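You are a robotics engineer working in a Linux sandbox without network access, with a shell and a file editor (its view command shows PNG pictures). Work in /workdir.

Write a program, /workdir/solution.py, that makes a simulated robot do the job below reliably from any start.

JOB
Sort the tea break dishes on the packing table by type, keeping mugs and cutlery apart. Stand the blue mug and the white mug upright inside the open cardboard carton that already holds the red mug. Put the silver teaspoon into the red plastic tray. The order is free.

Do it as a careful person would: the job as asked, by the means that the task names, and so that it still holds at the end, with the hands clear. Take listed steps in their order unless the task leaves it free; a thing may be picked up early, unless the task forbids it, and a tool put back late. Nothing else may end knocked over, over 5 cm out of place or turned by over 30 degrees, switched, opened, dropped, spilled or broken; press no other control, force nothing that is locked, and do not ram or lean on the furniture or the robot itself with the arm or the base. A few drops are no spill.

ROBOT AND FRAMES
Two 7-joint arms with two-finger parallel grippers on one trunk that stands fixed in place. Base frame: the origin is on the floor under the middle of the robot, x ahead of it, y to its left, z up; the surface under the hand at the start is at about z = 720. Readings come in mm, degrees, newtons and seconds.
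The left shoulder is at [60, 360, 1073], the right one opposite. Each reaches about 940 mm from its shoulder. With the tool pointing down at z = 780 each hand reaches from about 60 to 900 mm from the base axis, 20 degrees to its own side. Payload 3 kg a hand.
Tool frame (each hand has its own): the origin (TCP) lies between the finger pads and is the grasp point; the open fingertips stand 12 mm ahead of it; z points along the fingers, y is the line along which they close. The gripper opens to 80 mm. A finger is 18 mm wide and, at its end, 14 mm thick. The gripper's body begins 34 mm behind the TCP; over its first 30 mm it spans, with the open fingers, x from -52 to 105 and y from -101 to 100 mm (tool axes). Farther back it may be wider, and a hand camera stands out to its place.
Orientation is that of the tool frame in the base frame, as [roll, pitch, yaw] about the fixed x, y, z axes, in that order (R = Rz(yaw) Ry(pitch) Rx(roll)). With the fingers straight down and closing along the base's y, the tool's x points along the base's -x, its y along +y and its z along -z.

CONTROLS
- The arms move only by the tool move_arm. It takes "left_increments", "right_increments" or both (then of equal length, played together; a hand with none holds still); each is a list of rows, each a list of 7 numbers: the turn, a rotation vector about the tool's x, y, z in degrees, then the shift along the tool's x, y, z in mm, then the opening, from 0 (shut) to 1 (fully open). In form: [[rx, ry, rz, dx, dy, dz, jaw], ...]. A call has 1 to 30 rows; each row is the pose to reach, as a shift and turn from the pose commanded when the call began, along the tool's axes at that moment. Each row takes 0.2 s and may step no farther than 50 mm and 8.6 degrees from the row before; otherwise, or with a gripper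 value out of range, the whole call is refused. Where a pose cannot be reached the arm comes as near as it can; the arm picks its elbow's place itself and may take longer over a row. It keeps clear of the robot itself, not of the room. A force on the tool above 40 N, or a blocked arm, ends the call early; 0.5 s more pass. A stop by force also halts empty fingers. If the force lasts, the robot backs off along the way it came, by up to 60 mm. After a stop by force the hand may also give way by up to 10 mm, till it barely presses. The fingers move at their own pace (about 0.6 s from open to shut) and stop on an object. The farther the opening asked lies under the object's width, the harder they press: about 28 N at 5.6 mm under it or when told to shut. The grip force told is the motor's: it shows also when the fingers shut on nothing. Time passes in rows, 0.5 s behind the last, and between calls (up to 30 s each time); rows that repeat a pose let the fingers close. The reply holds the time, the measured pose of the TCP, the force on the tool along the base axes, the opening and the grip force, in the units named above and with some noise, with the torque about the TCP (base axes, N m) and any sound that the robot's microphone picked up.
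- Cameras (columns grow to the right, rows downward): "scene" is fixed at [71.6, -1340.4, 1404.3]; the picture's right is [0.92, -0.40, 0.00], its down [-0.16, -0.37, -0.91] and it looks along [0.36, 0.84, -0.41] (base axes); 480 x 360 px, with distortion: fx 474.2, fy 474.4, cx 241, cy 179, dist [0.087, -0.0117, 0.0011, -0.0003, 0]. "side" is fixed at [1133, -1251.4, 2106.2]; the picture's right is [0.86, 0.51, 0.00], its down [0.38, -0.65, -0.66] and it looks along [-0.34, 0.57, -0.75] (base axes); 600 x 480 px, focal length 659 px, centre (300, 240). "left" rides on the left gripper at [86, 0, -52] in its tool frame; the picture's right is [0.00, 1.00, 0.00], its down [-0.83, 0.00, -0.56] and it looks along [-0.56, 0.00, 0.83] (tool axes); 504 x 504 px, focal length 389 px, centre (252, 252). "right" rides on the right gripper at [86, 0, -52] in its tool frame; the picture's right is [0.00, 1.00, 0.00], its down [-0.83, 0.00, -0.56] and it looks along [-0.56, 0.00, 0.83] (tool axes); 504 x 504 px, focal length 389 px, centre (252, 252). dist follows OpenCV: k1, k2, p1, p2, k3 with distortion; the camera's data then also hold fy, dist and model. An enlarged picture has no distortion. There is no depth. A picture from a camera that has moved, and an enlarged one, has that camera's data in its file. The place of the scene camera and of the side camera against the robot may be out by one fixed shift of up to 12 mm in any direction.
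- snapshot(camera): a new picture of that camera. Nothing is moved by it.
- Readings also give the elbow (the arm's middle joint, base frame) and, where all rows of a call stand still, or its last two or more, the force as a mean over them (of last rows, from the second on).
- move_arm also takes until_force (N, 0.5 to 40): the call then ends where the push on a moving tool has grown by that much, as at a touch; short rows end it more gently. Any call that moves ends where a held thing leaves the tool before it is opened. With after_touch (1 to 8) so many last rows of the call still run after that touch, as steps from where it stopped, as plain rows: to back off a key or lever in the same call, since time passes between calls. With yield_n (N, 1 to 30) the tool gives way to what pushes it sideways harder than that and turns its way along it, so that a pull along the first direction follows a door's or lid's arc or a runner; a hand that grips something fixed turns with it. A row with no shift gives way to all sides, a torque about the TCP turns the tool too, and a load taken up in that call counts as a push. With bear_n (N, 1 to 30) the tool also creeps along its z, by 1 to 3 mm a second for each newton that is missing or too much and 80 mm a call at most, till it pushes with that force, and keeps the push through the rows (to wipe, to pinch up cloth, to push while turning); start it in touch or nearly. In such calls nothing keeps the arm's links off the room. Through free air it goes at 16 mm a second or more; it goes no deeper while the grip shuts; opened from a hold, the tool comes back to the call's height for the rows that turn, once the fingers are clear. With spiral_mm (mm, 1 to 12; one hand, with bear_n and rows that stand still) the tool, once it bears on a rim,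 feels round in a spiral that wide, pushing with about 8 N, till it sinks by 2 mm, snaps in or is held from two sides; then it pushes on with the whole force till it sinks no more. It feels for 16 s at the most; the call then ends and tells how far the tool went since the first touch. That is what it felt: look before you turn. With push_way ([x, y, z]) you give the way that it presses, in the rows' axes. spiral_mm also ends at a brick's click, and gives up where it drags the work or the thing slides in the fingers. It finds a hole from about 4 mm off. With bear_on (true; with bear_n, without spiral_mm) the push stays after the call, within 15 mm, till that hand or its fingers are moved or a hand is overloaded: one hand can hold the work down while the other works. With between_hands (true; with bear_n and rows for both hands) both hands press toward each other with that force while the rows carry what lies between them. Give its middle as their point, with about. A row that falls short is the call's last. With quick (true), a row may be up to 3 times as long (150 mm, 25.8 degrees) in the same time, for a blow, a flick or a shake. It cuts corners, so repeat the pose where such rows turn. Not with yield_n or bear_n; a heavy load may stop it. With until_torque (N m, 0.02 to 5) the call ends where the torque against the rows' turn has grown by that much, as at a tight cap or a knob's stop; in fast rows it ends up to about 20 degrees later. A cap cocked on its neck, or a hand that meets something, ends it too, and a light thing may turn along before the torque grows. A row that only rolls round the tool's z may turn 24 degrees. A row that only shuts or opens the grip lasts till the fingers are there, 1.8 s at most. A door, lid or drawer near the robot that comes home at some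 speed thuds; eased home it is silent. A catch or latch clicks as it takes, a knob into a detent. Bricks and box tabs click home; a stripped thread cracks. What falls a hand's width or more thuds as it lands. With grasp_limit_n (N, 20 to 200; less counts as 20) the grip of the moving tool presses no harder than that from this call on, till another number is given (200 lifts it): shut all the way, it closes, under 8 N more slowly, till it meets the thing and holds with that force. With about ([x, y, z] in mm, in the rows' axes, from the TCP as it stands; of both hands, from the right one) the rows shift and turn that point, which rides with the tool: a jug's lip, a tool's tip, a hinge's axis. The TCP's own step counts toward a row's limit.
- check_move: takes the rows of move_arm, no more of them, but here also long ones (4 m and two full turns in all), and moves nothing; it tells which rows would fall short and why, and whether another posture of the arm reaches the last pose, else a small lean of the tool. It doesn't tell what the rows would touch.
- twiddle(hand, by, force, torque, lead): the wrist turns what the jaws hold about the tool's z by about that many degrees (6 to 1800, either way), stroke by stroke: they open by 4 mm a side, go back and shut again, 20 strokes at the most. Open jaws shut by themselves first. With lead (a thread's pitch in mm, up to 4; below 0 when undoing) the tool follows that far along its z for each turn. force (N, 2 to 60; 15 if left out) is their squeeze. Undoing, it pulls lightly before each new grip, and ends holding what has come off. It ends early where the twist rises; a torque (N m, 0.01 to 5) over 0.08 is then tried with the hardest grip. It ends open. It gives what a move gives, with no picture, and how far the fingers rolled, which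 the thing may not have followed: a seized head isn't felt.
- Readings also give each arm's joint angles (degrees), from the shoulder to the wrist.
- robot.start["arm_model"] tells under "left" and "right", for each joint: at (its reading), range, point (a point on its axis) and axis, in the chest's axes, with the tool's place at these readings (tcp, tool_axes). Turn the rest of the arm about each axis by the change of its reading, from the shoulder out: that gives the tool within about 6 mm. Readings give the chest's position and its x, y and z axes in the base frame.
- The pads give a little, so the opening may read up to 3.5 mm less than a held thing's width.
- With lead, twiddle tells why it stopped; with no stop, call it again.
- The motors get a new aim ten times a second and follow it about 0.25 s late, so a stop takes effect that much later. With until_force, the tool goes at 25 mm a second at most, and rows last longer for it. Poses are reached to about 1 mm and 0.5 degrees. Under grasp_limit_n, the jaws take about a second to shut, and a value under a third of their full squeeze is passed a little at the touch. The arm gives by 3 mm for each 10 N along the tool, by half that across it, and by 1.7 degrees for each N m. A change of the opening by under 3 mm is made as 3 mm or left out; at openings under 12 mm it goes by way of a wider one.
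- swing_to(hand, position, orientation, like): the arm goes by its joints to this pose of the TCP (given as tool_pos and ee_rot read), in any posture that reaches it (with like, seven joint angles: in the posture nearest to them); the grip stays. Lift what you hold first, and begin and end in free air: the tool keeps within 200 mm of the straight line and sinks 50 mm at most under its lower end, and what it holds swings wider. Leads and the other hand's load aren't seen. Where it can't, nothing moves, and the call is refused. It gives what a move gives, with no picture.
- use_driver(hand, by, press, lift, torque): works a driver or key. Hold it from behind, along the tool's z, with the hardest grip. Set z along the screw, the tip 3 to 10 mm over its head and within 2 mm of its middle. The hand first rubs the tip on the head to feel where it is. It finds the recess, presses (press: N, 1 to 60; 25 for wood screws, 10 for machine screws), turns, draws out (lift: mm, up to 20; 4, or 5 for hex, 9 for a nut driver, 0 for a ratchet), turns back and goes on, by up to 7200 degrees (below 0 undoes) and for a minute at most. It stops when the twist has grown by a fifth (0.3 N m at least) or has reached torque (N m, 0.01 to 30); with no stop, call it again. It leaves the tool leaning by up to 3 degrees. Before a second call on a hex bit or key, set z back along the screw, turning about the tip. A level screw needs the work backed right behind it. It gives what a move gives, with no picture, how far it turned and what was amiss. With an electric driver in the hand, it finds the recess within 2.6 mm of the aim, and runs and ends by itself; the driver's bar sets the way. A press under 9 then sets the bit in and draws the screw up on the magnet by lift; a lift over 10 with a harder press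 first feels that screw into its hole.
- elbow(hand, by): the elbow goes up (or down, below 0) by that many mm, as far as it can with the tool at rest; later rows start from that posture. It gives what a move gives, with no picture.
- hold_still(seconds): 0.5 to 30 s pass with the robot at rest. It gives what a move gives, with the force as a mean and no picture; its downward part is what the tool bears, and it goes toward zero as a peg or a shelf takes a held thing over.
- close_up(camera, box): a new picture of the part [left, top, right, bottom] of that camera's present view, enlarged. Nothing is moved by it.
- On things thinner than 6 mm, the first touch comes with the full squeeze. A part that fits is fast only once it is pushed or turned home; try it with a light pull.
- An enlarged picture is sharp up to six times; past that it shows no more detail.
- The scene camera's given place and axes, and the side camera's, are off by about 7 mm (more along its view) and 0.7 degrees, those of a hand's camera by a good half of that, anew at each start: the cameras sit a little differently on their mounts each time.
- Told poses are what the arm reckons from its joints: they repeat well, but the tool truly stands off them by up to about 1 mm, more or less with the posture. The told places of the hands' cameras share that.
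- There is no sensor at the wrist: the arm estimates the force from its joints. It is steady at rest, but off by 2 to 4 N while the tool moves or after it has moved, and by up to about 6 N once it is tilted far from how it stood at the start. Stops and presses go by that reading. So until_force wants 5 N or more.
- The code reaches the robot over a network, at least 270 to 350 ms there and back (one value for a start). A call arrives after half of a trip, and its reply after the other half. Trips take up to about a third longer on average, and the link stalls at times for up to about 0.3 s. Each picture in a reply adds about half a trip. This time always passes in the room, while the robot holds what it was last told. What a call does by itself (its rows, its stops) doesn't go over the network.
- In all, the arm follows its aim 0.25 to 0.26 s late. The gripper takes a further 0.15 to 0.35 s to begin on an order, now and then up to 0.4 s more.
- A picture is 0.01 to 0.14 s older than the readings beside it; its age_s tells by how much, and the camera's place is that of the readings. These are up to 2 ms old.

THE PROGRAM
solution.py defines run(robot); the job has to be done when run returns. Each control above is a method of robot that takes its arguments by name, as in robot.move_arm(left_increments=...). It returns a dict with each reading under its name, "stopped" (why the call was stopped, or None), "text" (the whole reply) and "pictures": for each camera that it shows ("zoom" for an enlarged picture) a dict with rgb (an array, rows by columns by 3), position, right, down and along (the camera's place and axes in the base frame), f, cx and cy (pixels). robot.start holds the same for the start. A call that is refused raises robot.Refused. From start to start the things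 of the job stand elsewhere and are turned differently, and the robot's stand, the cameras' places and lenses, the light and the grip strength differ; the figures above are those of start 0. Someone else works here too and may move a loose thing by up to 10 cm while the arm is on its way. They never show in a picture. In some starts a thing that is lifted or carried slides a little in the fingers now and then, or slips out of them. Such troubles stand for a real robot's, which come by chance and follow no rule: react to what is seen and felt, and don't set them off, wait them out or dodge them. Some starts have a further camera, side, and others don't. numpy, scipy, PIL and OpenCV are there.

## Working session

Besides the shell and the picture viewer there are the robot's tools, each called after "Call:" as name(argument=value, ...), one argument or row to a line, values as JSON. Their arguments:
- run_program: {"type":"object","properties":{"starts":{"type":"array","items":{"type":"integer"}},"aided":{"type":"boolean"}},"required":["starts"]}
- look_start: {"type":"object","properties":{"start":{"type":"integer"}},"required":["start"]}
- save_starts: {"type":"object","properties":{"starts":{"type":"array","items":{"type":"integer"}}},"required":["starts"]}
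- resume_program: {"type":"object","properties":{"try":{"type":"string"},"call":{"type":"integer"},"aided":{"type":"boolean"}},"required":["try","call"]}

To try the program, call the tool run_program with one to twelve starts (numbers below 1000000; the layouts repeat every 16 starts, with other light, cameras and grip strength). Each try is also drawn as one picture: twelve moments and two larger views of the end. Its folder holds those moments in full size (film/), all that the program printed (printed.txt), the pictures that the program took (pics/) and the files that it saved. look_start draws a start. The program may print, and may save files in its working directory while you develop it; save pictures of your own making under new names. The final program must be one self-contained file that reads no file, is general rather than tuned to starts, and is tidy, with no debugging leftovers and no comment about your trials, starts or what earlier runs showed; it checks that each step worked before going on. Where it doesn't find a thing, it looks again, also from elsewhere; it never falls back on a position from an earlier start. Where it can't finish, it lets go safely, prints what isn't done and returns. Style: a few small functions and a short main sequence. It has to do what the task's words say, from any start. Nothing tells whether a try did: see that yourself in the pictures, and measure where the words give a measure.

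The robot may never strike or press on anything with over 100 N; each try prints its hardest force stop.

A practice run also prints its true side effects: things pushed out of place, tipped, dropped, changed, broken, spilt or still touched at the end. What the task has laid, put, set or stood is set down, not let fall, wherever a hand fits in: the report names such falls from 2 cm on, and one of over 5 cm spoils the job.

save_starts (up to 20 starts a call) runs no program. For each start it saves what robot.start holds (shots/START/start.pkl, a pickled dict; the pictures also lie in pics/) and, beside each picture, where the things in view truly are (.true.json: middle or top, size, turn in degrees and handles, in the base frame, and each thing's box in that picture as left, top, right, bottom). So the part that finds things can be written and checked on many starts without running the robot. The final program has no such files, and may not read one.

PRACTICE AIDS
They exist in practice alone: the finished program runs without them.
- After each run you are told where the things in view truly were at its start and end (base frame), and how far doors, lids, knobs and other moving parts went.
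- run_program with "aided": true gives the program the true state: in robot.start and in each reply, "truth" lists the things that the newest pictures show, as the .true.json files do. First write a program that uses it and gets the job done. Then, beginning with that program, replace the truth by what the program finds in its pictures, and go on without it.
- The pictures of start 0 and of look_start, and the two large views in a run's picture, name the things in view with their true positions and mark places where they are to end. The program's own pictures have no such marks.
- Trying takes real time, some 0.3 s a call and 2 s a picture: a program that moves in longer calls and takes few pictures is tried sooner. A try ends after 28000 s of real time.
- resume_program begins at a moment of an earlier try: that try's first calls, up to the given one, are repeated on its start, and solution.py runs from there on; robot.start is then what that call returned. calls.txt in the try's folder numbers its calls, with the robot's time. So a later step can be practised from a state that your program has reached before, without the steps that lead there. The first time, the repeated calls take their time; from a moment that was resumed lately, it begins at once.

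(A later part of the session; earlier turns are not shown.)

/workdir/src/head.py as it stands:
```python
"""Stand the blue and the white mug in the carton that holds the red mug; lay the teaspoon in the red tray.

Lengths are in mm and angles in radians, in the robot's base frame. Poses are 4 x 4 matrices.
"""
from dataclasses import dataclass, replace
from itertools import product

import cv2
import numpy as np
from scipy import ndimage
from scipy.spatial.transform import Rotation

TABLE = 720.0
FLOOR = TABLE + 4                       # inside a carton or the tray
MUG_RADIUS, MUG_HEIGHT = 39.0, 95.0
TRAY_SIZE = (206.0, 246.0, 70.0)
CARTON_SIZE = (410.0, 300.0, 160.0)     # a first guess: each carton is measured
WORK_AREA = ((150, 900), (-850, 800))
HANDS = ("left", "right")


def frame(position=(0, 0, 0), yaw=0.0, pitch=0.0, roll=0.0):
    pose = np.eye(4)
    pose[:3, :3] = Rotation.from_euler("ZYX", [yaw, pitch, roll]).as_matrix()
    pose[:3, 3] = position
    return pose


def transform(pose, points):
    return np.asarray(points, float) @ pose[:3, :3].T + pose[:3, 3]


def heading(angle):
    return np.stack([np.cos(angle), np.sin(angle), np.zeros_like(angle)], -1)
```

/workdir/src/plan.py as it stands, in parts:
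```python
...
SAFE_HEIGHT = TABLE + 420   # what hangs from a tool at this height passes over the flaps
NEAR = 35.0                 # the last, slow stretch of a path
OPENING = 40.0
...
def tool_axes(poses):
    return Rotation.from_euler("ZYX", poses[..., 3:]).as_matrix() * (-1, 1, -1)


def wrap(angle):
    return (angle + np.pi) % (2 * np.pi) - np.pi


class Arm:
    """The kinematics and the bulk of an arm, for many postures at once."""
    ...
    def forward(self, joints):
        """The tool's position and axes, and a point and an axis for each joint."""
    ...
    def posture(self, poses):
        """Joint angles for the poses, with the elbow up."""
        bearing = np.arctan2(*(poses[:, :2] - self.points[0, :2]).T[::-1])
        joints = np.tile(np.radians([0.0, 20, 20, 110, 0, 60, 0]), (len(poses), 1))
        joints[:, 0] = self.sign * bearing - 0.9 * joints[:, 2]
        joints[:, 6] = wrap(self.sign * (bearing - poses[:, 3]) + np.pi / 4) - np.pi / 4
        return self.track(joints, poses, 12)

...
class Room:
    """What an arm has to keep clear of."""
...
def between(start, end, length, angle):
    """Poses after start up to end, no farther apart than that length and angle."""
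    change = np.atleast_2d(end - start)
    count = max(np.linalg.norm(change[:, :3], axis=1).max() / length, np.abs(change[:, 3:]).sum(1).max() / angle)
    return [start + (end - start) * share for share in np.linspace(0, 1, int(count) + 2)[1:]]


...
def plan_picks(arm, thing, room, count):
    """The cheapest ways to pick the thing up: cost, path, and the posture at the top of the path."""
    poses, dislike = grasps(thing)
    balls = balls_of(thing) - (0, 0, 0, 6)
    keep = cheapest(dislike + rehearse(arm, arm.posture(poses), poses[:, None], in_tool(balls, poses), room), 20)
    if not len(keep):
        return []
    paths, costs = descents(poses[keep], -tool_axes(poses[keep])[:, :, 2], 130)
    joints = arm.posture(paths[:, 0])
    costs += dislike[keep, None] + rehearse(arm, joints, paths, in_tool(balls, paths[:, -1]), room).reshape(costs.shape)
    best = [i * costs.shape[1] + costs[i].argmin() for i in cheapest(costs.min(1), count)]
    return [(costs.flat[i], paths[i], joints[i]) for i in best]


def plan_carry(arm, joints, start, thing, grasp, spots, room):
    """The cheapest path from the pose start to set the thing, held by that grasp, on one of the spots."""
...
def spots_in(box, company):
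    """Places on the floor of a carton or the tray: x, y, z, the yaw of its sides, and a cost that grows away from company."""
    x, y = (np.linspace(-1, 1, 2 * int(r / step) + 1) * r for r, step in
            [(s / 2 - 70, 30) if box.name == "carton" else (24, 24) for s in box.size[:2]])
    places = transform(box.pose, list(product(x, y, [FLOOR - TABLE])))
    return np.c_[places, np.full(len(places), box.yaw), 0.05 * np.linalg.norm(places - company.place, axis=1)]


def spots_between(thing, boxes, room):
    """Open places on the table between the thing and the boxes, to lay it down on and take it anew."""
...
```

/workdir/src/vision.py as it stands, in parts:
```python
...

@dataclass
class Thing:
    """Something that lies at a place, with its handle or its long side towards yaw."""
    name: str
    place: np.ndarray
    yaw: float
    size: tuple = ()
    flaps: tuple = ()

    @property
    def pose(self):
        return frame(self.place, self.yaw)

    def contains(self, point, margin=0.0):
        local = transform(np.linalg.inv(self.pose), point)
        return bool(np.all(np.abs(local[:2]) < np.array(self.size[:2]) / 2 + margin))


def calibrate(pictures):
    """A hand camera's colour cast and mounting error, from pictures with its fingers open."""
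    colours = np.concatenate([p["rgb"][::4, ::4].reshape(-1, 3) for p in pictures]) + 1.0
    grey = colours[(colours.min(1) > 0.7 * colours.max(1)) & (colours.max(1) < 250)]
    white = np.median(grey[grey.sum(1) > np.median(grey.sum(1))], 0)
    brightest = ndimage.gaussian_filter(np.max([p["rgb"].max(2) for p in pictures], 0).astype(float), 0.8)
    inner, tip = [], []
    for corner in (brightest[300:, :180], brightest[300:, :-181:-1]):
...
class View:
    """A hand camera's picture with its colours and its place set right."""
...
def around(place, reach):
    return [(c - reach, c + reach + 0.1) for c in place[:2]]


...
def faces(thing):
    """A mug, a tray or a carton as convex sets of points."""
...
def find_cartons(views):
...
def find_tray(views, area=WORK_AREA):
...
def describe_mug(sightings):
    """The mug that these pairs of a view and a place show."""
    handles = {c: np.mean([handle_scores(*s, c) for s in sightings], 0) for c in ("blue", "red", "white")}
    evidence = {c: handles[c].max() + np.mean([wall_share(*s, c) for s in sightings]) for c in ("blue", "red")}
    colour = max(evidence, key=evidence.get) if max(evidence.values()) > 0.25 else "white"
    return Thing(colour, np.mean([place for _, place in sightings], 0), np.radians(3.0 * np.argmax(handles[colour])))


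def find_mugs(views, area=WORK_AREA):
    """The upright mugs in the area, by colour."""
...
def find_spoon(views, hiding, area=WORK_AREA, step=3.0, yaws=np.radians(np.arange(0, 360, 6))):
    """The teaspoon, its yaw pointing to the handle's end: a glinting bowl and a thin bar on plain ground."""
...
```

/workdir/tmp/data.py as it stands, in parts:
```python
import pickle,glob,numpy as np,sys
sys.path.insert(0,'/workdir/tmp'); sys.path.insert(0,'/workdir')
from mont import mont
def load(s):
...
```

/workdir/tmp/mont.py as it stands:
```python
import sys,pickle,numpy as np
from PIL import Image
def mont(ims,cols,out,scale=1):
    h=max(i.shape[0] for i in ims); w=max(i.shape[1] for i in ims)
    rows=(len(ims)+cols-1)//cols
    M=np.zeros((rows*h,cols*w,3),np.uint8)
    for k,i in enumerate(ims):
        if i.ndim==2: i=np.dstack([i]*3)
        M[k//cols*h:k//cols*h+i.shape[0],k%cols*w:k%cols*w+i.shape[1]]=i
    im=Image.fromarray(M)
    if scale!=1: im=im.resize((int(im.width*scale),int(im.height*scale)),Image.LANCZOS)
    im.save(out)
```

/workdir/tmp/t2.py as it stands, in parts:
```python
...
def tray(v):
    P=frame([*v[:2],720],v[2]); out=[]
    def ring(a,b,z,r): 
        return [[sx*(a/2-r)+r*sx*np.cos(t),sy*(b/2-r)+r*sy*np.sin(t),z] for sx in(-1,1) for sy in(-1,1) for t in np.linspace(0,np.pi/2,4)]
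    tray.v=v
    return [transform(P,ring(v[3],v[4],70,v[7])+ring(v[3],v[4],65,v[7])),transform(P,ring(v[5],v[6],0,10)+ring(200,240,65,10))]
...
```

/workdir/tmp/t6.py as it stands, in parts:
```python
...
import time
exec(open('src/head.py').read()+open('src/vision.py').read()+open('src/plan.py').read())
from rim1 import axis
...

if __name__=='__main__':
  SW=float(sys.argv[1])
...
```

```bash
cd /workdir; python - <<'E'
s=open('src/plan.py').read()
s=s.replace("SW=0\n","").replace("[0.0, 20, SW, 110, 0, 60, 0]","[0.0, 20, 20, 110, 0, 60, 0]")
s+='''

@dataclass
class Plan:
    cost: float
    hand: object
    joints: np.ndarray  # at the top of the pick
    pick: np.ndarray    # the high, the hovering, the near and the gripping pose
    carry: np.ndarray   # the same four poses for setting the thing down


def plan_move(hands, world, name):
    """The best way to bring a thing to its place, or to open table if it cannot get there in one go."""
    thing, room = world[name], Room([other for key, other in world.items() if key != name])
    picks = [(hand, *pick) for hand in hands for pick in plan_picks(hand.arm, thing, room, 2)]
    goal = spots_in(world["tray"], world["tray"]) if name == "spoon" else spots_in(world["carton"], world["red"])
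    best = Plan(np.inf, *[None] * 4)
    for spots, detour in ((goal, 0), (spots_between(thing, (world["tray"], world["carton"]), room), 90)):
        for hand, cost, pick, joints in picks:
            if cost + detour < best.cost:
                extra, carry = plan_carry(hand.arm, joints, pick[0], thing, pick[-1], spots, room)
                if cost + detour + extra < best.cost:
                    best = Plan(cost + detour + extra, hand, joints, pick, carry[1:])
    return best
'''
open('src/plan.py','w').write(s)
v=open('src/vision.py').read()
v=v.replace("    describe_mug.last = evidence\n","").replace("        mug.ev = describe_mug.last\n","")
open('src/vision.py','w').write(v)
E
cat > src/main.py <<'E'


# ---------------------------------------------------------------- acting

GOALS = {"blue": "carton", "white": "carton", "spoon": "tray"}
PARK = (330, 600, 1300, 0)  # x, y, z and pitch in degrees, for the left hand; the right hand's are mirrored
OUTLOOKS = ({"left": ((430, 100, 1400, 15), (570, 420, 1400, 25), (430, 330, 1400, 15)),
             "right": ((450, 120, 1350, 25), (570, 330, 1350, 30), (430, 400, 1400, 15))},
            {"left": ((380, -40, 1250, 20), (620, 250, 1300, 20), (400, 520, 1300, 0)),
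             "right": ((400, 220, 1180, 25), (620, 280, 1180, 20), (420, 560, 1250, 20))})


class Hand:
    """An arm with its gripper and its camera."""

    def __init__(self, robot, name):
        self.robot, self.name, self.arm = robot, name, Arm(robot.start, name)
        self.reply, self.opening, self.calibration = robot.start, 80, None

    def read(self, key):
        return np.array(self.reply[f"{self.name}_{key}"])

    def pose(self, yaw=0.0):
        """The measured pose, with its yaw counted in the turn nearest to the given one."""
        turn = Rotation.from_euler("xyz", self.read("ee_rot"), degrees=True) * Rotation.from_euler("y", np.pi)
        angles = turn.as_euler("ZYX")
        return np.r_[self.read("tool_pos"), yaw + wrap(angles[0] - yaw), angles[1:]]

    def play(self, poses, **options):
        """Send the poses as rows; False if the robot stopped on the way."""
        for first in range(0, len(poses), 20):
            now, part = self.pose(), np.array(poses[first:first + 20])
            turns = Rotation.from_matrix(tool_axes(now).T @ tool_axes(part)).as_rotvec(degrees=True)
            rows = np.c_[turns, (part[:, :3] - now[:3]) @ tool_axes(now), np.full(len(part), self.opening / 80)]
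            self.reply = self.robot.move_arm(**{self.name + "_increments": rows.tolist()}, **options)
            if self.reply["stopped"]:
                return False
        return True

    def move(self, *path, step=30, **options):
        """Go along the path by straight lines, so many mm to a row; False unless its end was reached."""
        path = [self.pose(path[0][3]), *path]
        poses = [pose for a, b in zip(path, path[1:]) for pose in between(a, b, step, 0.12)]
        return self.play(poses, **options) and np.linalg.norm(self.read("tool_pos") - path[-1][:3]) < 8

    def grip(self, opening):
        self.opening = opening
        return self.play([self.pose()] * 3)

    def swing(self, pose, joints):
        """Go by the joints to a pose above everything, in that posture; False if it was not reached."""
        try:
            self.reply = self.robot.swing_to(
                hand=self.name, position=pose[:3].tolist(), like=np.degrees(joints).tolist(),
                orientation=Rotation.from_matrix(tool_axes(pose)).as_euler("xyz", degrees=True).tolist())
        except self.robot.Refused:
            return False
        return not self.reply["stopped"]

    def outlook(self, x, y, z, pitch):
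        return np.array([x, -self.arm.sign * y, z, 0, np.radians(pitch), 0])

    def rise(self):
        pose = self.pose()
        pose[2] = max(pose[2], SAFE_HEIGHT)
        self.move(pose)

    def park(self):
        pose = self.outlook(*PARK)
        self.swing(pose, self.arm.posture(pose[None])[0]) or self.move(pose)

    def picture(self):
        return self.robot.snapshot(camera=self.name)["pictures"][self.name]

    def view(self):
        return View(self.picture(), *self.calibration, fingers_open=False)

    def look_round(self, outlooks):
        """Views from these outlooks; the first round also calibrates the camera."""
        self.opening, pictures = 80, []
        for outlook in outlooks:
            self.move(self.outlook(*outlook), step=45)
            pictures.append(self.picture())
        self.move(self.outlook(*PARK), step=45)
        self.calibration = self.calibration or calibrate(pictures)
        return [View(picture, *self.calibration) for picture in pictures]


def cover(things):
    """The faces of the things, for what they hide."""
    return [face for thing in things if thing.name != "spoon" for face in faces(thing)]


def find_things(views):
    """All that the views show, by name; the carton that holds the red mug is called "carton"."""
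    world = find_mugs(views)
    for number, carton in enumerate(find_cartons(views)):
        world["carton" if "red" in world and carton.contains(world["red"].place) else f"carton {number}"] = carton
    if tray := find_tray(views):
        world["tray"] = tray
    spoon = find_spoon(views, cover(world.values()))
    if tray and not spoon:
        spoon = find_spoon(views, cover(thing for thing in world.values() if thing is not tray), around(tray.place, 200))
    return world | ({"spoon": spoon} if spoon else {})


def survey(hands):
    """Look the table over, and again from elsewhere if something is missing."""
    views = []
    for outlooks in OUTLOOKS:
        views += [view for hand in hands for view in hand.look_round(outlooks[hand.name])]
        world = find_things(views)
        if all(name in world for name in (*GOALS, *GOALS.values())):
            break
    return world


def find_again(hand, thing, world):
    """The thing as the hand sees it from close by; None if it is no longer there."""
    views = [hand.view()]
    if thing.name == "spoon":
        return find_spoon(views, cover(world.values()), around(thing.place, 130), 1.5, thing.yaw + np.radians(range(-15, 16, 3)))
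    mug = next(iter(find_mugs(views, around(thing.place, 70)).values()), None)
    return mug and replace(thing, place=mug.place)


def pick_up(plan, thing, world):
    """Come down on the thing, checking its place on the way, and lift it; False if the hand comes up empty."""
    hand, (high, hover, near, grasp) = plan.hand, plan.pick.copy()
    hand.grip(OPENING)
    if not hand.swing(high, plan.joints):
        return False
    for pose in (hover, near):
        seen = hand.move(pose) and find_again(hand, thing, world)
        if not seen or np.linalg.norm(seen.place - thing.place) > 15:
            hand.move(hover, high)
            return False
        for later in (near, grasp):
            later[:3] += seen.place - thing.place
        thing = seen
    if hand.move(near) and hand.move(grasp, step=4, until_force=8):
        hand.grip(0)
        if hand.move(near, step=6) and hand.move(hover, high, step=20):
            return True
    hand.grip(OPENING)
    hand.move(near, hover, high)
    return False


def set_down(hand, path):
    """Lower the load along the path till it stands, let go and come up again."""
    high, hover, near, end = path
    if hand.move(high, hover, step=25) and hand.move(near, step=15):
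        hand.move(end - (0, 0, 8, 0, 0, 0), step=3, until_force=6)
    hand.grip(OPENING)
    hand.move(near, step=8)
    hand.move(hover, high)


def undone(world):
    return [name for name, goal in GOALS.items() if not (name in world and goal in world and world[goal].contains(world[name].place))]


def run(robot):
    hands = [Hand(robot, name) for name in HANDS]
    for hand in hands:
        hand.rise()
    for hand in hands[::-1]:
        hand.move(hand.outlook(*PARK), step=45)
    world = survey(hands)
    for _ in range(6):
        plans = ((name, plan_move(hands, world, name)) for name in undone(world) if name in world)
        name, plan = next(((name, plan) for name, plan in plans if plan.hand), (None, None))
        if not plan:
            break
        if pick_up(plan, world[name], world):
            set_down(plan.hand, plan.carry)
        plan.hand.park()
        world = survey(hands)
    print("Not done:", undone(world))
E
cat > src/debug.py <<'E'


# ---- development logging
import pickle as _pk, time as _tm
_LOG = []
_run = run
def _short(x):
    if isinstance(x, Thing): return f"{x.name}{np.round(x.place[:2]).astype(int).tolist()}@{np.degrees(wrap(x.yaw)):.0f}"
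    if isinstance(x, dict): return ' '.join(_short(v) for v in x.values())
    if isinstance(x, Plan):
        f = lambda p: np.round(np.r_[p[:3], np.degrees(p[3:])]).astype(int).tolist()
        return 'none' if not x.hand else f"{x.hand.name} cost {x.cost:.0f} pick {f(x.pick[-1])} hov {f(x.pick[1])} place {f(x.carry[-1])}"
    return str(x)
def _trace(name):
    f = globals()[name]
    def g(*a, **k):
        t = _tm.time(); r = f(*a, **k); print(f"  {name} -> {_short(r)} ({_tm.time()-t:.0f}s)", flush=True); return r
    globals()[name] = g
for _n in ('find_things', 'plan_move', 'find_again', 'pick_up', 'set_down', 'find_spoon'):
    if _n in globals(): _trace(_n)
class _Spy:
    def __init__(s, robot): s.r, s.start, s.Refused, s.n = robot, robot.start, robot.Refused, 0
    def __getattr__(s, name):
        def call(**k):
            s.n += 1
            try: r = getattr(s.r, name)(**k)
            except s.Refused as e:
                print(s.n, name, 'REFUSED', e); raise
            _LOG.append((s.n, name, k, r))
            if name != 'snapshot':
                h = k.get('hand') or ('left' if 'left_increments' in k else 'right')
                print(s.n, name[:5], h[0], r['t'], r[h+'_tool_pos'], 'w', r[h+'_grip_width'], r[h+'_gripper_force'], 'F', r[h+'_force'], r['stopped'] or '', *[l for l in r['text'].split('\n') if 'sound' in l.lower() or 'short' in l.lower()])
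            else: print(s.n, 'snap', k['camera'])
            return r
        return call
def run(robot):
    try: _run(_Spy(robot))
    finally: _pk.dump((robot.start, _LOG), open('log.pkl', 'wb'))
E
cat > build.sh <<'E'
#!/bin/sh
cd /workdir; cat src/head.py src/vision.py src/plan.py src/main.py > solution.py
[ "$1" = final ] || cat src/debug.py >> solution.py
python -m py_compile solution.py && wc -l solution.py
E
chmod +x build.sh; ./build.sh
```

```text
777 solution.py
```

Call:
run_program(
  starts=[9,12],
)

```text
start 9: the program ran to its end; ended at 343 s after 150 calls; force stops 0; side effects: none; picture: runs/006_start9/film.png
truly, at the start (base frame, mm): mug middle [384.0, 8.0, 767.0], turned 109.0 degrees; open carton top [570.0, 481.0, 724.0], turned -98.0 degrees; mug middle [538.0, 41.0, 767.0], turned -114.0 degrees; teaspoon middle [350.0, 171.0, 727.0], turned -90.0 degrees; reject tray top [548.0, -452.0, 724.0], turned -34.0 degrees; wide carton second end flap middle [533.0, 220.0, 941.0], turned to 135.3 degrees (shut 0.0, open 120.0); wide carton first long flap middle [383.0, 507.0, 957.0], turned to 120.1 degrees (shut 0.0, open 120.0); shallow carton first long flap middle [780.0, -180.0, 897.0], turned to 160.6 degrees (shut 0.0, open 120.0); wide carton middle [570.0, 481.0, 805.0], turned -98.0 degrees; wide carton second long flap middle [791.0, 450.0, 904.0], turned to 170.7 degrees (shut 0.0, open 120.0); reject tray middle [548.0, -452.0, 755.0], turned -34.0 degrees; mug middle [636.0, 575.0, 771.0], turned -90.0 degrees
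truly, at the end (base frame, mm): mug middle [384.0, 8.0, 767.0], turned 109.0 degrees; open carton top [570.0, 481.0, 724.0], turned -98.0 degrees; mug middle [538.0, 41.0, 767.0], turned -114.0 degrees; teaspoon middle [350.0, 171.0, 727.0], turned -90.0 degrees; reject tray top [548.0, -452.0, 724.0], turned -34.0 degrees; wide carton first long flap middle [383.0, 507.0, 957.0], turned to 120.1 degrees (shut 0.0, open 120.0)
truly, parts that move: wide carton second end flap turns from 0 (shut) to 120 (open) degrees: 135.3 at the start, 135.3 to 135.3 on the way, 135.3 at the end; wide carton first long flap turns from 0 (shut) to 120 (open) degrees: 120.1 at the start, 120.1 to 120.1 on the way, 120.1 at the end; shallow carton first long flap turns from 0 (shut) to 120 (open) degrees: 160.6 at the start, 160.6 to 160.6 on the way, 160.6 at the end; wide carton second long flap turns from 0 (shut) to 120 (open) degrees: 170.7 at the start, 170.7 to 170.7 on the way, 170.7 at the end
83.0 [447.5, -120.3, 1349.8] w 80.0 0.0 F [-1.7, 1.1, 0.4] 
123 snap right
124 move_ r 285.7 [547.3, -292.0, 1350.0] w 80.0 0.0 F [-2.6, 1.9, -0.5]  right hand out of reach, approached as far as the arm can: row 5 (row 5: the arm is stretched; short by 4.0 mm and 0.0 degrees)
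125 snap right
126 move_ r 289.3 [430.1, -399.0, 1399.8] w 80.0 0.0 F [-1.9, -0.9, 1.0] 
127 snap right
128 move_ r 291.9 [331.4, -599.2, 1300.2] w 80.0 0.1 F [-1.4, -0.3, 0.3] 
  find_spoon -> spoon[351, 161]@90 (3s)
  find_things -> red[636, 589]@-132 blue[391, -14]@111 white[545, 53]@-114 carton[569, 475]@82 carton[996, -197]@85 tray[554, -455]@147 spoon[351, 161]@90 (4s)
  plan_move -> left cost 11 pick [404, -48, 797, 381, 0, 0] hov [404, -48, 927, 381, 0, 0] place [553, 451, 801, 397, 0, 0] (2s)
129 move_ l 300.5 [330.9, 599.7, 1300.6] w 40.0 0.0 F [-0.7, -0.1, 2.1] 
130 swing l 305.6 [403.7, -48.4, 1140.3] w 40.0 0.0 F [0.1, -0.4, -1.2] 
131 move_ l 308.1 [403.7, -48.0, 926.4] w 40.0 0.0 F [-0.9, 0.6, 0.7] 
132 snap left
  find_again -> blue[390, -10]@111 (1s)
133 move_ l 310.4 [403.4, -44.0, 832.1] w 40.0 0.2 F [0.2, -0.9, -0.5] 
134 snap left
  find_again -> None (1s)
135 move_ l 314.2 [404.3, -48.7, 1141.0] w 40.0 0.0 F [0.3, -0.5, -1.4] 
  pick_up -> False (20s)
136 swing l 318.1 [329.8, 600.0, 1300.4] w 40.0 0.0 F [1.3, -1.0, -0.4] 
137 move_ l 321.5 [429.1, 99.5, 1398.1] w 80.0 0.1 F [-0.2, 0.6, 1.0] 
138 snap left
139 move_ l 324.4 [523.7, 317.1, 1398.8] w 80.0 0.0 F [0.0, 0.4, 0.6]  left hand out of reach, approached as far as the arm can: row 6 (row 6: the arm is stretched; short by 26.0 mm and 1.0 degrees)
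140 snap left
141 move_ l 327.8 [430.9, 328.8, 1399.9] w 80.0 0.0 F [-0.9, 0.5, 1.0] 
142 snap left
143 move_ l 330.6 [330.1, 600.4, 1299.0] w 80.0 0.0 F [0.5, -0.7, 0.5] 
144 move_ r 334.7 [450.9, -122.0, 1348.2] w 80.0 0.1 F [-1.0, -1.0, -0.8] 
145 snap right
146 move_ r 337.6 [547.3, -290.8, 1348.7] w 80.0 0.0 F [-0.4, -0.7, 1.0]  right hand out of reach, approached as far as the arm can: row 5 (row 5: the arm is stretched; short by 5.0 mm and 0.0 degrees)
147 snap right
148 move_ r 340.4 [429.6, -400.0, 1399.7] w 80.0 0.1 F [-0.7, 0.3, -0.1] 
149 snap right
150 move_ r 343.1 [330.2, -599.8, 1302.0] w 80.0 0.0 F [0.2, 0.0, -0.3] 
  find_spoon -> spoon[351, 164]@90 (3s)
  find_things -> red[636, 590]@-129 blue[391, -14]@111 white[545, 53]@-114 carton[569, 475]@82 carton[996, -197]@85 tray[554, -455]@147 spoon[351, 164]@90 (5s)
Not done: ['blue', 'white', 'spoon']

start 12: the program ran to its end; ended at 339 s after 150 calls; force stops 0; side effects: none; picture: runs/006_start12/film.png
truly, at the start (base frame, mm): mug middle [383.0, -269.0, 767.0], turned 120.0 degrees; open carton top [570.0, 212.0, 724.0], turned -98.0 degrees; mug middle [529.0, -323.0, 767.0], turned 107.0 degrees; teaspoon middle [357.0, -123.0, 727.0], turned -39.0 degrees; reject tray top [494.0, -522.0, 724.0], turned 81.0 degrees; wide carton second end flap middle [533.0, -49.0, 941.0], turned to 135.3 degrees (shut 0.0, open 120.0); wide carton first long flap middle [383.0, 238.0, 957.0], turned to 120.1 degrees (shut 0.0, open 120.0); reject tray middle [494.0, -522.0, 755.0], turned 81.0 degrees; shallow carton first long flap middle [780.0, -449.0, 897.0], turned to 160.6 degrees (shut 0.0, open 120.0); wide carton middle [570.0, 212.0, 805.0], turned -98.0 degrees
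truly, at the end (base frame, mm): mug middle [383.0, -269.0, 767.0], turned 120.0 degrees; open carton top [570.0, 212.0, 724.0], turned -98.0 degrees; mug middle [529.0, -323.0, 767.0], turned 107.0 degrees; teaspoon middle [357.0, -123.0, 727.0], turned -39.0 degrees; reject tray top [494.0, -522.0, 724.0], turned 81.0 degrees
truly, parts that move: wide carton second end flap turns from 0 (shut) to 120 (open) degrees: 135.3 at the start, 135.3 to 135.3 on the way, 135.3 at the end; wide carton first long flap turns from 0 (shut) to 120 (open) degrees: 120.1 at the start, 120.1 to 120.1 on the way, 120.1 at the end; shallow carton first long flap turns from 0 (shut) to 120 (open) degrees: 160.6 at the start, 160.6 to 160.6 on the way, 160.6 at the end
0.1, 1348.8] w 80.1 0.2 F [0.6, -0.9, 0.1] 
123 snap right
124 move_ r 281.4 [550.9, -295.3, 1348.5] w 80.1 0.0 F [1.2, -0.4, -0.6]  right hand out of reach, approached as far as the arm can: row 6 (row 6: the arm is stretched; short by 39.0 mm and 1.0 degrees)
125 snap right
126 move_ r 284.7 [431.5, -399.4, 1399.2] w 80.1 0.0 F [-0.7, -0.8, -1.4] 
127 snap right
128 move_ r 288.1 [328.8, -599.5, 1299.9] w 80.1 0.0 F [0.7, -1.1, 0.5] 
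  find_spoon -> spoon[363, -127]@138 (3s)
  find_things -> red[636, 324]@-90 white[535, -340]@108 blue[393, -284]@120 carton[569, 212]@82 carton[997, -473]@85 tray[495, -524]@81 spoon[363, -127]@138 (5s)
  plan_move -> left cost 13 pick [356, -284, 797, 270, 0, 0] hov [356, -284, 927, 270, 0, 0] place [568, 159, 801, 292, 0, 0] (2s)
129 move_ l 296.9 [330.1, 599.5, 1299.6] w 40.0 0.1 F [-0.2, -0.1, -0.2] 
130 swing l 301.8 [356.0, -284.4, 1139.7] w 40.0 0.1 F [1.9, 0.6, 0.1] 
131 move_ l 304.4 [356.3, -284.4, 927.9] w 40.0 0.1 F [-1.1, 0.2, 0.7] 
132 snap left
  find_again -> blue[393, -286]@120 (1s)
133 move_ l 306.6 [355.5, -285.6, 831.0] w 40.0 0.1 F [-0.2, 0.0, 0.5] 
134 snap left
  find_again -> None (1s)
135 move_ l 310.3 [355.4, -284.0, 1140.4] w 40.0 0.0 F [0.1, -0.4, -0.7] 
  pick_up -> False (20s)
136 swing l 314.5 [330.2, 600.5, 1300.3] w 40.0 0.1 F [1.3, -1.1, -0.7] 
137 move_ l 317.9 [429.8, 99.0, 1400.2] w 80.1 0.1 F [-2.4, 0.6, -1.4] 
138 snap left
139 move_ l 321.7 [526.0, 320.7, 1397.8] w 80.1 0.1 F [1.6, -0.2, -0.6]  left hand out of reach, approached as far as the arm can: row 6 (row 6: the arm is stretched; short by 22.0 mm and 1.0 degrees)
140 snap left
141 move_ l 324.2 [429.0, 330.2, 1400.4] w 80.1 0.0 F [1.8, 0.8, -0.9] 
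142 snap left
143 move_ l 326.9 [332.4, 600.3, 1299.3] w 80.1 0.1 F [-0.2, -1.6, -1.4] 
144 move_ r 330.1 [448.0, -119.2, 1352.7] w 80.1 0.0 F [-0.2, -1.6, 0.4] 
145 snap right
146 move_ r 333.4 [551.4, -295.5, 1347.6] w 80.1 0.2 F [0.8, -0.8, -0.8]  right hand out of reach, approached as far as the arm can: row 6 (row 6: the arm is stretched; short by 41.0 mm and 1.0 degrees)
147 snap right
148 move_ r 335.9 [430.5, -400.8, 1399.5] w 80.1 0.1 F [1.1, 0.7, 0.5] 
149 snap right
150 move_ r 338.4 [329.0, -598.7, 1301.4] w 80.1 0.1 F [0.4, 0.4, 0.9] 
  find_spoon -> spoon[363, -127]@138 (3s)
  find_things -> red[637, 324]@-93 white[535, -341]@108 blue[393, -284]@120 carton[569, 212]@82 carton[998, -473]@85 tray[495, -524]@81 spoon[363, -127]@138 (5s)
Not done: ['blue', 'white', 'spoon']
```

```bash
cd /workdir; cat > tmp/lg.py <<'E'
import pickle,sys,glob,numpy as np,cv2
sys.path.insert(0,'/workdir/tmp')
from mont import mont
exec(''.join(open(f'/workdir/src/{n}.py').read() for n in ('head','vision','plan','main')))
def loadrun(r):
    st,L=pickle.load(open(glob.glob(f'/workdir/runs/{r}/log.pkl')[0],'rb'))
    P={n:(k['camera'],rep['pictures'][k['camera']]) for n,name,k,rep in L if name=='snapshot'}
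    cal={h:calibrate([p for c,p in P.values() if c==h][:3]) for h in HANDS}
    return st,L,P,cal
if __name__=='__main__':
    ims=[]
    for a in sys.argv[3:]:
        r,ns=a.split(':'); st,L,P,cal=loadrun(r)
        for n in ns.split(','):
            im=P[int(n)][1]['rgb'].copy(); cv2.putText(im,f'{r} {n}',(5,18),0,0.6,(255,255,0),2); ims.append(im)
    mont(ims,int(sys.argv[1]),'/workdir/tmp/a.png',float(sys.argv[2]))
E
python tmp/lg.py 4 0.9 006_start9:132,134 006_start12:132,134; head -22 runs/006_start9/printed.txt | cut -c1-200
```

```text
1 move_ l 1.8 [466.5, 314.9, 1140.3] w 80.0 0.0 F [0.3, -1.0, -0.4] 
2 move_ r 3.8 [565.9, -171.5, 1140.5] w 80.0 0.1 F [-1.9, -0.4, -0.4] 
3 move_ r 7.1 [330.6, -600.2, 1299.3] w 80.0 0.1 F [-0.2, 0.9, 0.8] 
4 move_ l 9.6 [330.7, 600.5, 1299.7] w 80.0 0.1 F [0.3, -1.2, -0.2] 
5 move_ l 13.6 [430.8, 100.2, 1399.0] w 80.0 0.0 F [-0.7, 0.1, 2.5] 
6 snap left
7 move_ l 17.1 [526.2, 319.2, 1398.0] w 80.0 0.0 F [1.3, 0.8, 1.1]  left hand out of reach, approached as far as the arm can: row 6 (row 6: the arm is stretched; short by 22.0 mm and 1.0 degrees)
8 snap left
9 move_ l 20.3 [430.9, 329.2, 1399.6] w 80.0 0.0 F [0.0, -0.9, 1.0] 
10 snap left
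11 move_ l 23.4 [329.3, 599.3, 1300.3] w 80.0 0.1 F [0.2, 0.3, 0.9] 
12 move_ r 26.9 [449.8, -119.2, 1347.5] w 80.0 0.2 F [-1.6, 1.3, 1.2] 
13 snap right
14 move_ r 29.8 [549.4, -295.6, 1349.3] w 80.0 0.0 F [-1.9, 0.8, 0.3]  right hand out of reach, approached as far as the arm can: row 6 (row 6: the arm is stretched; short by 41.0 mm and 1.0 degrees)
15 snap right
16 move_ r 33.3 [431.8, -399.2, 1400.5] w 80.0 0.1 F [-2.8, -0.5, 0.4] 
17 snap right
18 move_ r 35.9 [329.6, -599.7, 1301.0] w 80.0 0.0 F [-1.3, -0.1, -1.5] 
  find_spoon -> spoon[351, 161]@90 (3s)
  find_things -> red[638, 590]@-90 blue[391, -14]@108 white[546, 53]@-114 carton[570, 475]@82 carton[997, -197]@85 tray[555, -455]@147 spoon[351, 161]@90 (5s)
  plan_move -> left cost 9 pick [402, -49, 797, 378, 0, 0] hov [402, -49, 927, 378, 0, 0] place [558, 484, 801, 397, 0, 0] (2s)
19 move_ l 46.1 [329.2, 599.5, 1300.1] w 40.0 0.1 F [-1.1, -0.4, -0.5] 
```

View /workdir/tmp/a.png

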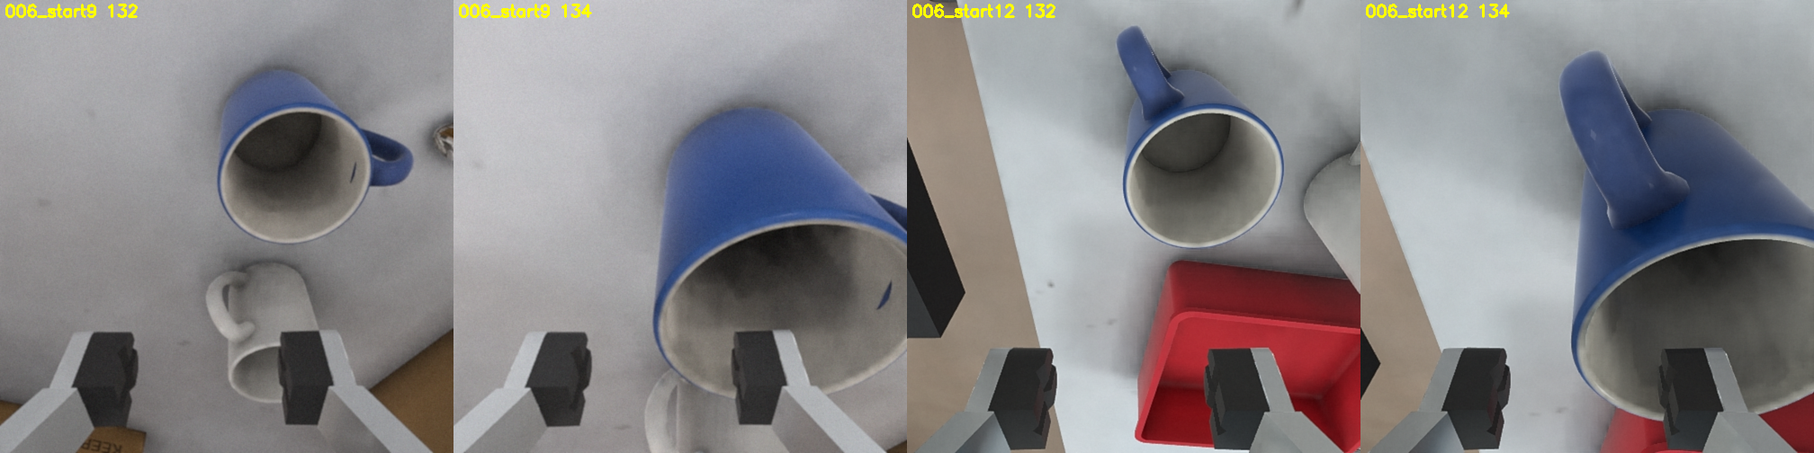

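```bash
cd /workdir; python - <<'E'
s=open('src/main.py').read()
s=s.replace("(570, 420, 1400, 25)","(520, 420, 1360, 25)").replace("(570, 330, 1350, 30)","(530, 330, 1330, 30)").replace("(620, 250, 1300, 20)","(580, 250, 1280, 20)")
s=s.replace("for _ in range(6):","for _ in range(5):")
open('src/main.py','w').write(s)
s=open('src/plan.py').read()
s=s.replace("NEAR = 35.0 ","NEAR = 60.0 ")
s=s.replace("-tool_axes(poses[keep])[:, :, 2], 130)","-tool_axes(poses[keep])[:, :, 2], 140)")
open('src/plan.py','w').write(s)
s=open('src/debug.py').read()
s=s.replace("_LOG = []","_LOG = []\n_F = None\ndef _p(*a, **k):\n    global _F\n    _F = _F or open('trace.txt', 'w')\n    print(*a, file=_F, flush=True)")
a=s.index("def _short")
s=s[:a]+s[a:].replace("print(","_p(")
open('src/debug.py','w').write(s)
E
./build.sh; cat > tmp/t9.py <<'E'
from lg import *
st,L,P,cal=loadrun('006_start9')
class R: start=st
for h in HANDS:
    H=Hand(R,h)
    for o in (PARK,*OUTLOOKS[0][h],*OUTLOOKS[1][h]):
        p=H.outlook(*o)[None]; j=H.arm.posture(p); print(h,o,np.round(np.degrees(j[0])),np.round(np.linalg.norm(H.arm.forward(j)[0]-p[:,:3])))
E
python tmp/t9.py
```

```text
782 solution.py
left (330, 600, 1300, 0) [-65. -34.  16. 116.   9.  97. -51.] 0.0
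left (430, 100, 1400, 15) [ 11.   2.  21.  63.   9. 127.  36.] 0.0
left (520, 420, 1360, 25) [-24.  13.  23.  56.  -7. 137.  -4.] 0.0
left (430, 330, 1400, 15) [-20. -13.  19.  79.   4. 128.   0.] 0.0
left (380, -40, 1250, 20) [ 24.   1.  21.  90.  14. 103.  47.] 0.0
left (580, 250, 1280, 20) [ -7.  14.  22.  68.  -0. 119.  15.] 0.0
left (400, 520, 1300, 0) [-49. -32.  16. 114.   8.  96. -34.] 0.0
right (330, 600, 1300, 0) [-65. -34.  16. 116.   9.  97. -51.] 0.0
right (450, 120, 1350, 25) [  6.   5.  21.  69.  12. 128.  33.] 0.0
right (530, 330, 1330, 30) [-14.  15.  22.  59.  -2. 137.   8.] 0.0
right (430, 400, 1400, 15) [-30. -12.  19.  79.   2. 127. -10.] 0.0
right (400, 220, 1180, 25) [ -4. -20.  19. 120.  12. 103.  12.] 0.0
right (620, 280, 1180, 20) [-10.  16.  20.  80.  -2. 105.  11.] 0.0
right (420, 560, 1250, 20) [-49. -15.  21. 105.  -5. 106. -30.] 0.0
```

Call:
run_program(
  starts=[9,12],
)

```text
start 9: the program ran to its end; ended at 316 s after 140 calls; force stops 0; side effects: none; picture: runs/007_start9/film.png
truly, at the start (base frame, mm): mug middle [384.0, 8.0, 767.0], turned 109.0 degrees; open carton top [570.0, 481.0, 724.0], turned -98.0 degrees; mug middle [538.0, 41.0, 767.0], turned -114.0 degrees; teaspoon middle [350.0, 171.0, 727.0], turned -90.0 degrees; reject tray top [548.0, -452.0, 724.0], turned -34.0 degrees; wide carton second end flap middle [533.0, 220.0, 941.0], turned to 135.3 degrees (shut 0.0, open 120.0); wide carton first long flap middle [383.0, 507.0, 957.0], turned to 120.1 degrees (shut 0.0, open 120.0); shallow carton first long flap middle [780.0, -180.0, 897.0], turned to 160.6 degrees (shut 0.0, open 120.0); wide carton middle [570.0, 481.0, 805.0], turned -98.0 degrees; wide carton second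 long flap middle [791.0, 450.0, 904.0], turned to 170.7 degrees (shut 0.0, open 120.0); reject tray middle [548.0, -452.0, 755.0], turned -34.0 degrees; mug middle [636.0, 575.0, 771.0], turned -90.0 degrees
truly, at the end (base frame, mm): mug middle [522.0, 495.0, 771.0], turned 129.0 degrees; open carton top [570.0, 481.0, 724.0], turned -98.0 degrees; mug middle [538.0, 41.0, 767.0], turned -114.0 degrees; teaspoon middle [350.0, 171.0, 727.0], turned -90.0 degrees; reject tray top [548.0, -452.0, 724.0], turned -34.0 degrees; wide carton first long flap middle [383.0, 507.0, 957.0], turned to 120.1 degrees (shut 0.0, open 120.0)
truly, parts that move: wide carton second end flap turns from 0 (shut) to 120 (open) degrees: 135.3 at the start, 135.3 to 135.3 on the way, 135.3 at the end; wide carton first long flap turns from 0 (shut) to 120 (open) degrees: 120.1 at the start, 120.1 to 120.1 on the way, 120.1 at the end; shallow carton first long flap turns from 0 (shut) to 120 (open) degrees: 160.6 at the start, 160.6 to 160.6 on the way, 160.6 at the end; wide carton second long flap turns from 0 (shut) to 120 (open) degrees: 170.7 at the start, 170.7 to 170.7 on the way, 170.7 at the end; wide carton first end flap turns from 0 (shut) to 120 (open) degrees: 135.3 at the start, 135.3 to 135.3 on the way, 135.3 at the end
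Not done: ['white', 'spoon']

start 12: the program ran to its end; ended at 266 s after 123 calls; force stops 0; side effects: none; picture: runs/007_start12/film.png
truly, at the start (base frame, mm): mug middle [383.0, -269.0, 767.0], turned 120.0 degrees; open carton top [570.0, 212.0, 724.0], turned -98.0 degrees; mug middle [529.0, -323.0, 767.0], turned 107.0 degrees; teaspoon middle [357.0, -123.0, 727.0], turned -39.0 degrees; reject tray top [494.0, -522.0, 724.0], turned 81.0 degrees; wide carton second end flap middle [533.0, -49.0, 941.0], turned to 135.3 degrees (shut 0.0, open 120.0); wide carton first long flap middle [383.0, 238.0, 957.0], turned to 120.1 degrees (shut 0.0, open 120.0); reject tray middle [494.0, -522.0, 755.0], turned 81.0 degrees; shallow carton first long flap middle [780.0, -449.0, 897.0], turned to 160.6 degrees (shut 0.0, open 120.0); wide carton middle [570.0, 212.0, 805.0], turned -98.0 degrees
truly, at the end (base frame, mm): mug middle [383.0, -269.0, 767.0], turned 120.0 degrees; open carton top [570.0, 212.0, 724.0], turned -98.0 degrees; mug middle [529.0, -323.0, 767.0], turned 107.0 degrees; teaspoon middle [357.0, -123.0, 727.0], turned -39.0 degrees; reject tray top [494.0, -522.0, 724.0], turned 81.0 degrees
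truly, parts that move: wide carton second end flap turns from 0 (shut) to 120 (open) degrees: 135.3 at the start, 135.3 to 135.3 on the way, 135.3 at the end; wide carton first long flap turns from 0 (shut) to 120 (open) degrees: 120.1 at the start, 120.1 to 120.1 on the way, 120.1 at the end; shallow carton first long flap turns from 0 (shut) to 120 (open) degrees: 160.6 at the start, 160.6 to 160.6 on the way, 160.6 at the end; wide carton first end flap turns from 0 (shut) to 120 (open) degrees: 135.3 at the start, 135.3 to 135.3 on the way, 135.3 at the end
Not done: ['blue', 'white', 'spoon']
```

```bash
cd /workdir; sed -n '19,62p' runs/007_start9/trace.txt | cut -c1-220; grep -E "^  " runs/007_start9/trace.txt | tail -22 | cut -c1-150;  grep -E "^  " runs/007_start12/trace.txt | head -12 | cut -c1-150; grep -B1 find_again runs/007_start*/trace.txt | grep snap
```

```text
  find_spoon -> spoon[351, 161]@90 (3s)
  find_things -> red[638, 590]@-138 blue[391, -13]@108 white[545, 53]@-114 carton[569, 476]@82 carton[997, -197]@85 tray[554, -454]@147 spoon[351, 161]@90 (5s)
  plan_move -> left cost 11 pick [402, -48, 797, 378, 0, 0] hov [402, -48, 937, 378, 0, 0] place [554, 452, 801, 397, 0, 0] (2s)
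19 move_ l 45.3 [328.2, 598.8, 1300.5] w 40.0 0.1 F [0.0, 0.3, -0.1] 
20 swing l 48.7 [401.5, -48.9, 1139.9] w 40.0 0.0 F [0.1, 0.4, 0.3] 
21 move_ l 50.9 [401.6, -48.5, 936.8] w 40.0 0.1 F [0.1, -0.1, 1.1] 
22 snap left
  find_again -> blue[390, -10]@108 (1s)
23 move_ l 53.3 [401.2, -44.3, 856.7] w 40.0 0.1 F [-0.3, 0.2, 0.1] 
24 snap left
  find_again -> blue[389, -9]@108 (1s)
25 move_ l 54.9 [400.0, -45.1, 858.1] w 40.0 0.0 F [0.2, 0.4, 0.1] 
26 move_ l 59.0 [400.3, -44.2, 796.2] w 40.0 0.0 F [-0.5, -0.2, 2.4] 
27 move_ l 61.0 [400.3, -44.1, 796.9] w 6.0 42.4 F [-0.1, 0.9, 4.1] 
28 move_ l 64.1 [400.6, -43.7, 856.3] w 6.0 42.2 F [0.5, 0.3, -3.0] 
29 move_ l 68.2 [400.4, -48.0, 1140.3] w 5.8 41.8 F [0.2, -0.3, -3.4] 
  pick_up -> True (41s)
30 move_ l 73.1 [548.3, 427.9, 1138.4] w 5.8 41.7 F [0.1, -0.9, -2.0] 
31 move_ l 75.4 [552.6, 451.5, 1000.6] w 5.8 42.2 F [1.4, 1.7, -2.9] 
32 move_ l 78.2 [554.1, 451.4, 860.8] w 5.8 42.0 F [0.6, 0.1, -1.6] 
33 move_ l 83.1 [554.2, 452.7, 801.9] w 5.8 41.7 F [-0.4, -0.9, -1.9] 
34 move_ l 84.5 [553.7, 452.5, 802.1] w 6.0 41.7 F [0.6, -0.3, -2.8] stopped in row 3 (left hand): the force on the tool changed by as much as was asked; the commanded pose now lies on the row's line, as far along as the
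35 move_ l 86.5 [553.7, 452.8, 802.1] w 39.8 0.0 F [0.0, 0.0, 1.2] 
36 move_ l 88.9 [553.4, 451.9, 860.5] w 39.8 0.0 F [0.0, 0.0, -1.4] 
37 move_ l 91.8 [553.7, 452.7, 1140.6] w 39.8 0.1 F [0.6, 1.2, -0.3] 
  set_down -> None (39s)
38 swing l 94.7 [330.5, 599.9, 1300.1] w 39.8 0.2 F [0.4, -0.1, -0.2] 
39 move_ l 98.0 [428.2, 99.5, 1398.4] w 79.8 0.2 F [0.1, 1.2, -0.2] 
40 snap left
41 move_ l 101.0 [518.3, 419.8, 1357.5] w 79.8 0.1 F [0.3, -0.3, 0.6] 
42 snap left
43 move_ l 103.5 [430.4, 331.3, 1399.7] w 79.8 0.0 F [-0.1, 1.5, 1.2] 
44 snap left
45 move_ l 106.5 [329.6, 599.0, 1300.3] w 79.8 0.1 F [-0.5, 0.5, -0.4] 
46 move_ r 110.5 [449.9, -121.1, 1348.8] w 80.0 0.0 F [-0.7, -0.5, 0.6] 
47 snap right
48 move_ r 113.2 [530.2, -331.0, 1330.3] w 80.0 0.2 F [-1.0, -0.7, 0.7] 
49 snap right
50 move_ r 116.2 [430.4, -397.7, 1400.3] w 80.0 0.0 F [-1.7, -0.6, 1.0] 
51 snap right
52 move_ r 119.0 [329.1, -600.0, 1299.8] w 80.0 0.1 F [-0.8, 0.3, 0.4] 
  find_spoon -> spoon[351, 164]@90 (3s)
  find_things -> red[636, 590]@-138 blue[532, 478]@129 white[545, 53]@-114 carton[569, 477]@82 carton[996, -197]@85 tray[554, -454]@147 spoon[351, 164]@90 (5s)
  plan_move -> left cost 36 pick [567, 23, 797, 216, 0, 0] hov [567, 23, 937, 216, 0, 0] place [598, 407, 801, 352, 0, 0] (2s)
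  find_again -> None (1s)
  pick_up -> False (23s)
  find_spoon -> spoon[351, 164]@90 (3s)
  find_things -> red[637, 590]@-132 blue[534, 478]@129 white[546, 53]@-114 carton[569, 476]@82 carton[995, -197]@85 tray[554, -454]@147 spoon[351, 164
  plan_move -> left cost 36 pick [568, 23, 797, 216, 0, 0] hov [568, 23, 937, 216, 0, 0] place [597, 407, 801, 352, 0, 0] (2s)
  find_again -> white[545, 58]@-114 (1s)
  find_again -> None (1s)
  pick_up -> False (24s)
  find_spoon -> spoon[351, 158]@90 (3s)
  find_things -> red[637, 590]@-138 blue[533, 478]@129 white[546, 53]@-114 carton[569, 476]@82 carton[996, -197]@85 tray[554, -455]@147 spoon[351, 158
  plan_move -> left cost 36 pick [567, 23, 797, 216, 0, 0] hov [567, 23, 937, 216, 0, 0] place [597, 407, 801, 352, 0, 0] (2s)
  find_again -> white[546, 56]@-114 (1s)
  find_again -> None (1s)
  pick_up -> False (25s)
  find_spoon -> spoon[351, 164]@90 (3s)
  find_things -> red[637, 590]@-138 blue[533, 478]@129 white[546, 53]@-114 carton[569, 477]@82 carton[995, -197]@85 tray[554, -454]@147 spoon[351, 164
  plan_move -> left cost 36 pick [567, 23, 797, 216, 0, 0] hov [567, 23, 937, 216, 0, 0] place [597, 407, 801, 352, 0, 0] (2s)
  find_again -> white[546, 57]@-114 (1s)
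  find_again -> None (1s)
  pick_up -> False (25s)
  find_spoon -> spoon[351, 164]@90 (3s)
  find_things -> red[637, 590]@-135 blue[533, 478]@129 white[545, 53]@-114 carton[569, 476]@82 carton[996, -197]@85 tray[554, -455]@147 spoon[351, 164
  find_spoon -> spoon[363, -127]@138 (3s)
  find_things -> red[638, 324]@-90 white[535, -340]@108 blue[393, -284]@120 carton[569, 212]@82 carton[998, -481]@85 tray[496, -524]@81 spoon[363, -12
  plan_move -> left cost 13 pick [356, -284, 797, 270, 0, 0] hov [356, -284, 937, 270, 0, 0] place [569, 159, 801, 292, 0, 0] (2s)
  find_again -> blue[392, -286]@120 (1s)
  find_again -> None (1s)
  pick_up -> False (22s)
  find_spoon -> spoon[363, -127]@138 (3s)
  find_things -> red[637, 324]@-90 white[535, -340]@108 blue[393, -284]@120 carton[569, 212]@82 carton[987, -471]@85 tray[496, -524]@81 spoon[363, -12
  plan_move -> left cost 13 pick [356, -284, 797, 270, 0, 0] hov [356, -284, 937, 270, 0, 0] place [569, 159, 801, 292, 0, 0] (2s)
  find_again -> blue[392, -286]@120 (1s)
  find_again -> None (1s)
  pick_up -> False (20s)
runs/007_start12/trace.txt-22 snap left
runs/007_start12/trace.txt-24 snap left
runs/007_start12/trace.txt-44 snap left
runs/007_start12/trace.txt-46 snap left
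runs/007_start12/trace.txt-66 snap left
runs/007_start12/trace.txt-68 snap left
runs/007_start12/trace.txt-88 snap left
runs/007_start12/trace.txt-90 snap left
runs/007_start9/trace.txt-22 snap left
runs/007_start9/trace.txt-24 snap left
runs/007_start9/trace.txt-56 snap left
runs/007_start9/trace.txt-58 snap left
runs/007_start9/trace.txt-78 snap left
runs/007_start9/trace.txt-80 snap left
runs/007_start9/trace.txt-100 snap left
runs/007_start9/trace.txt-102 snap left
runs/007_start9/trace.txt-122 snap left
runs/007_start9/trace.txt-124 snap left
```

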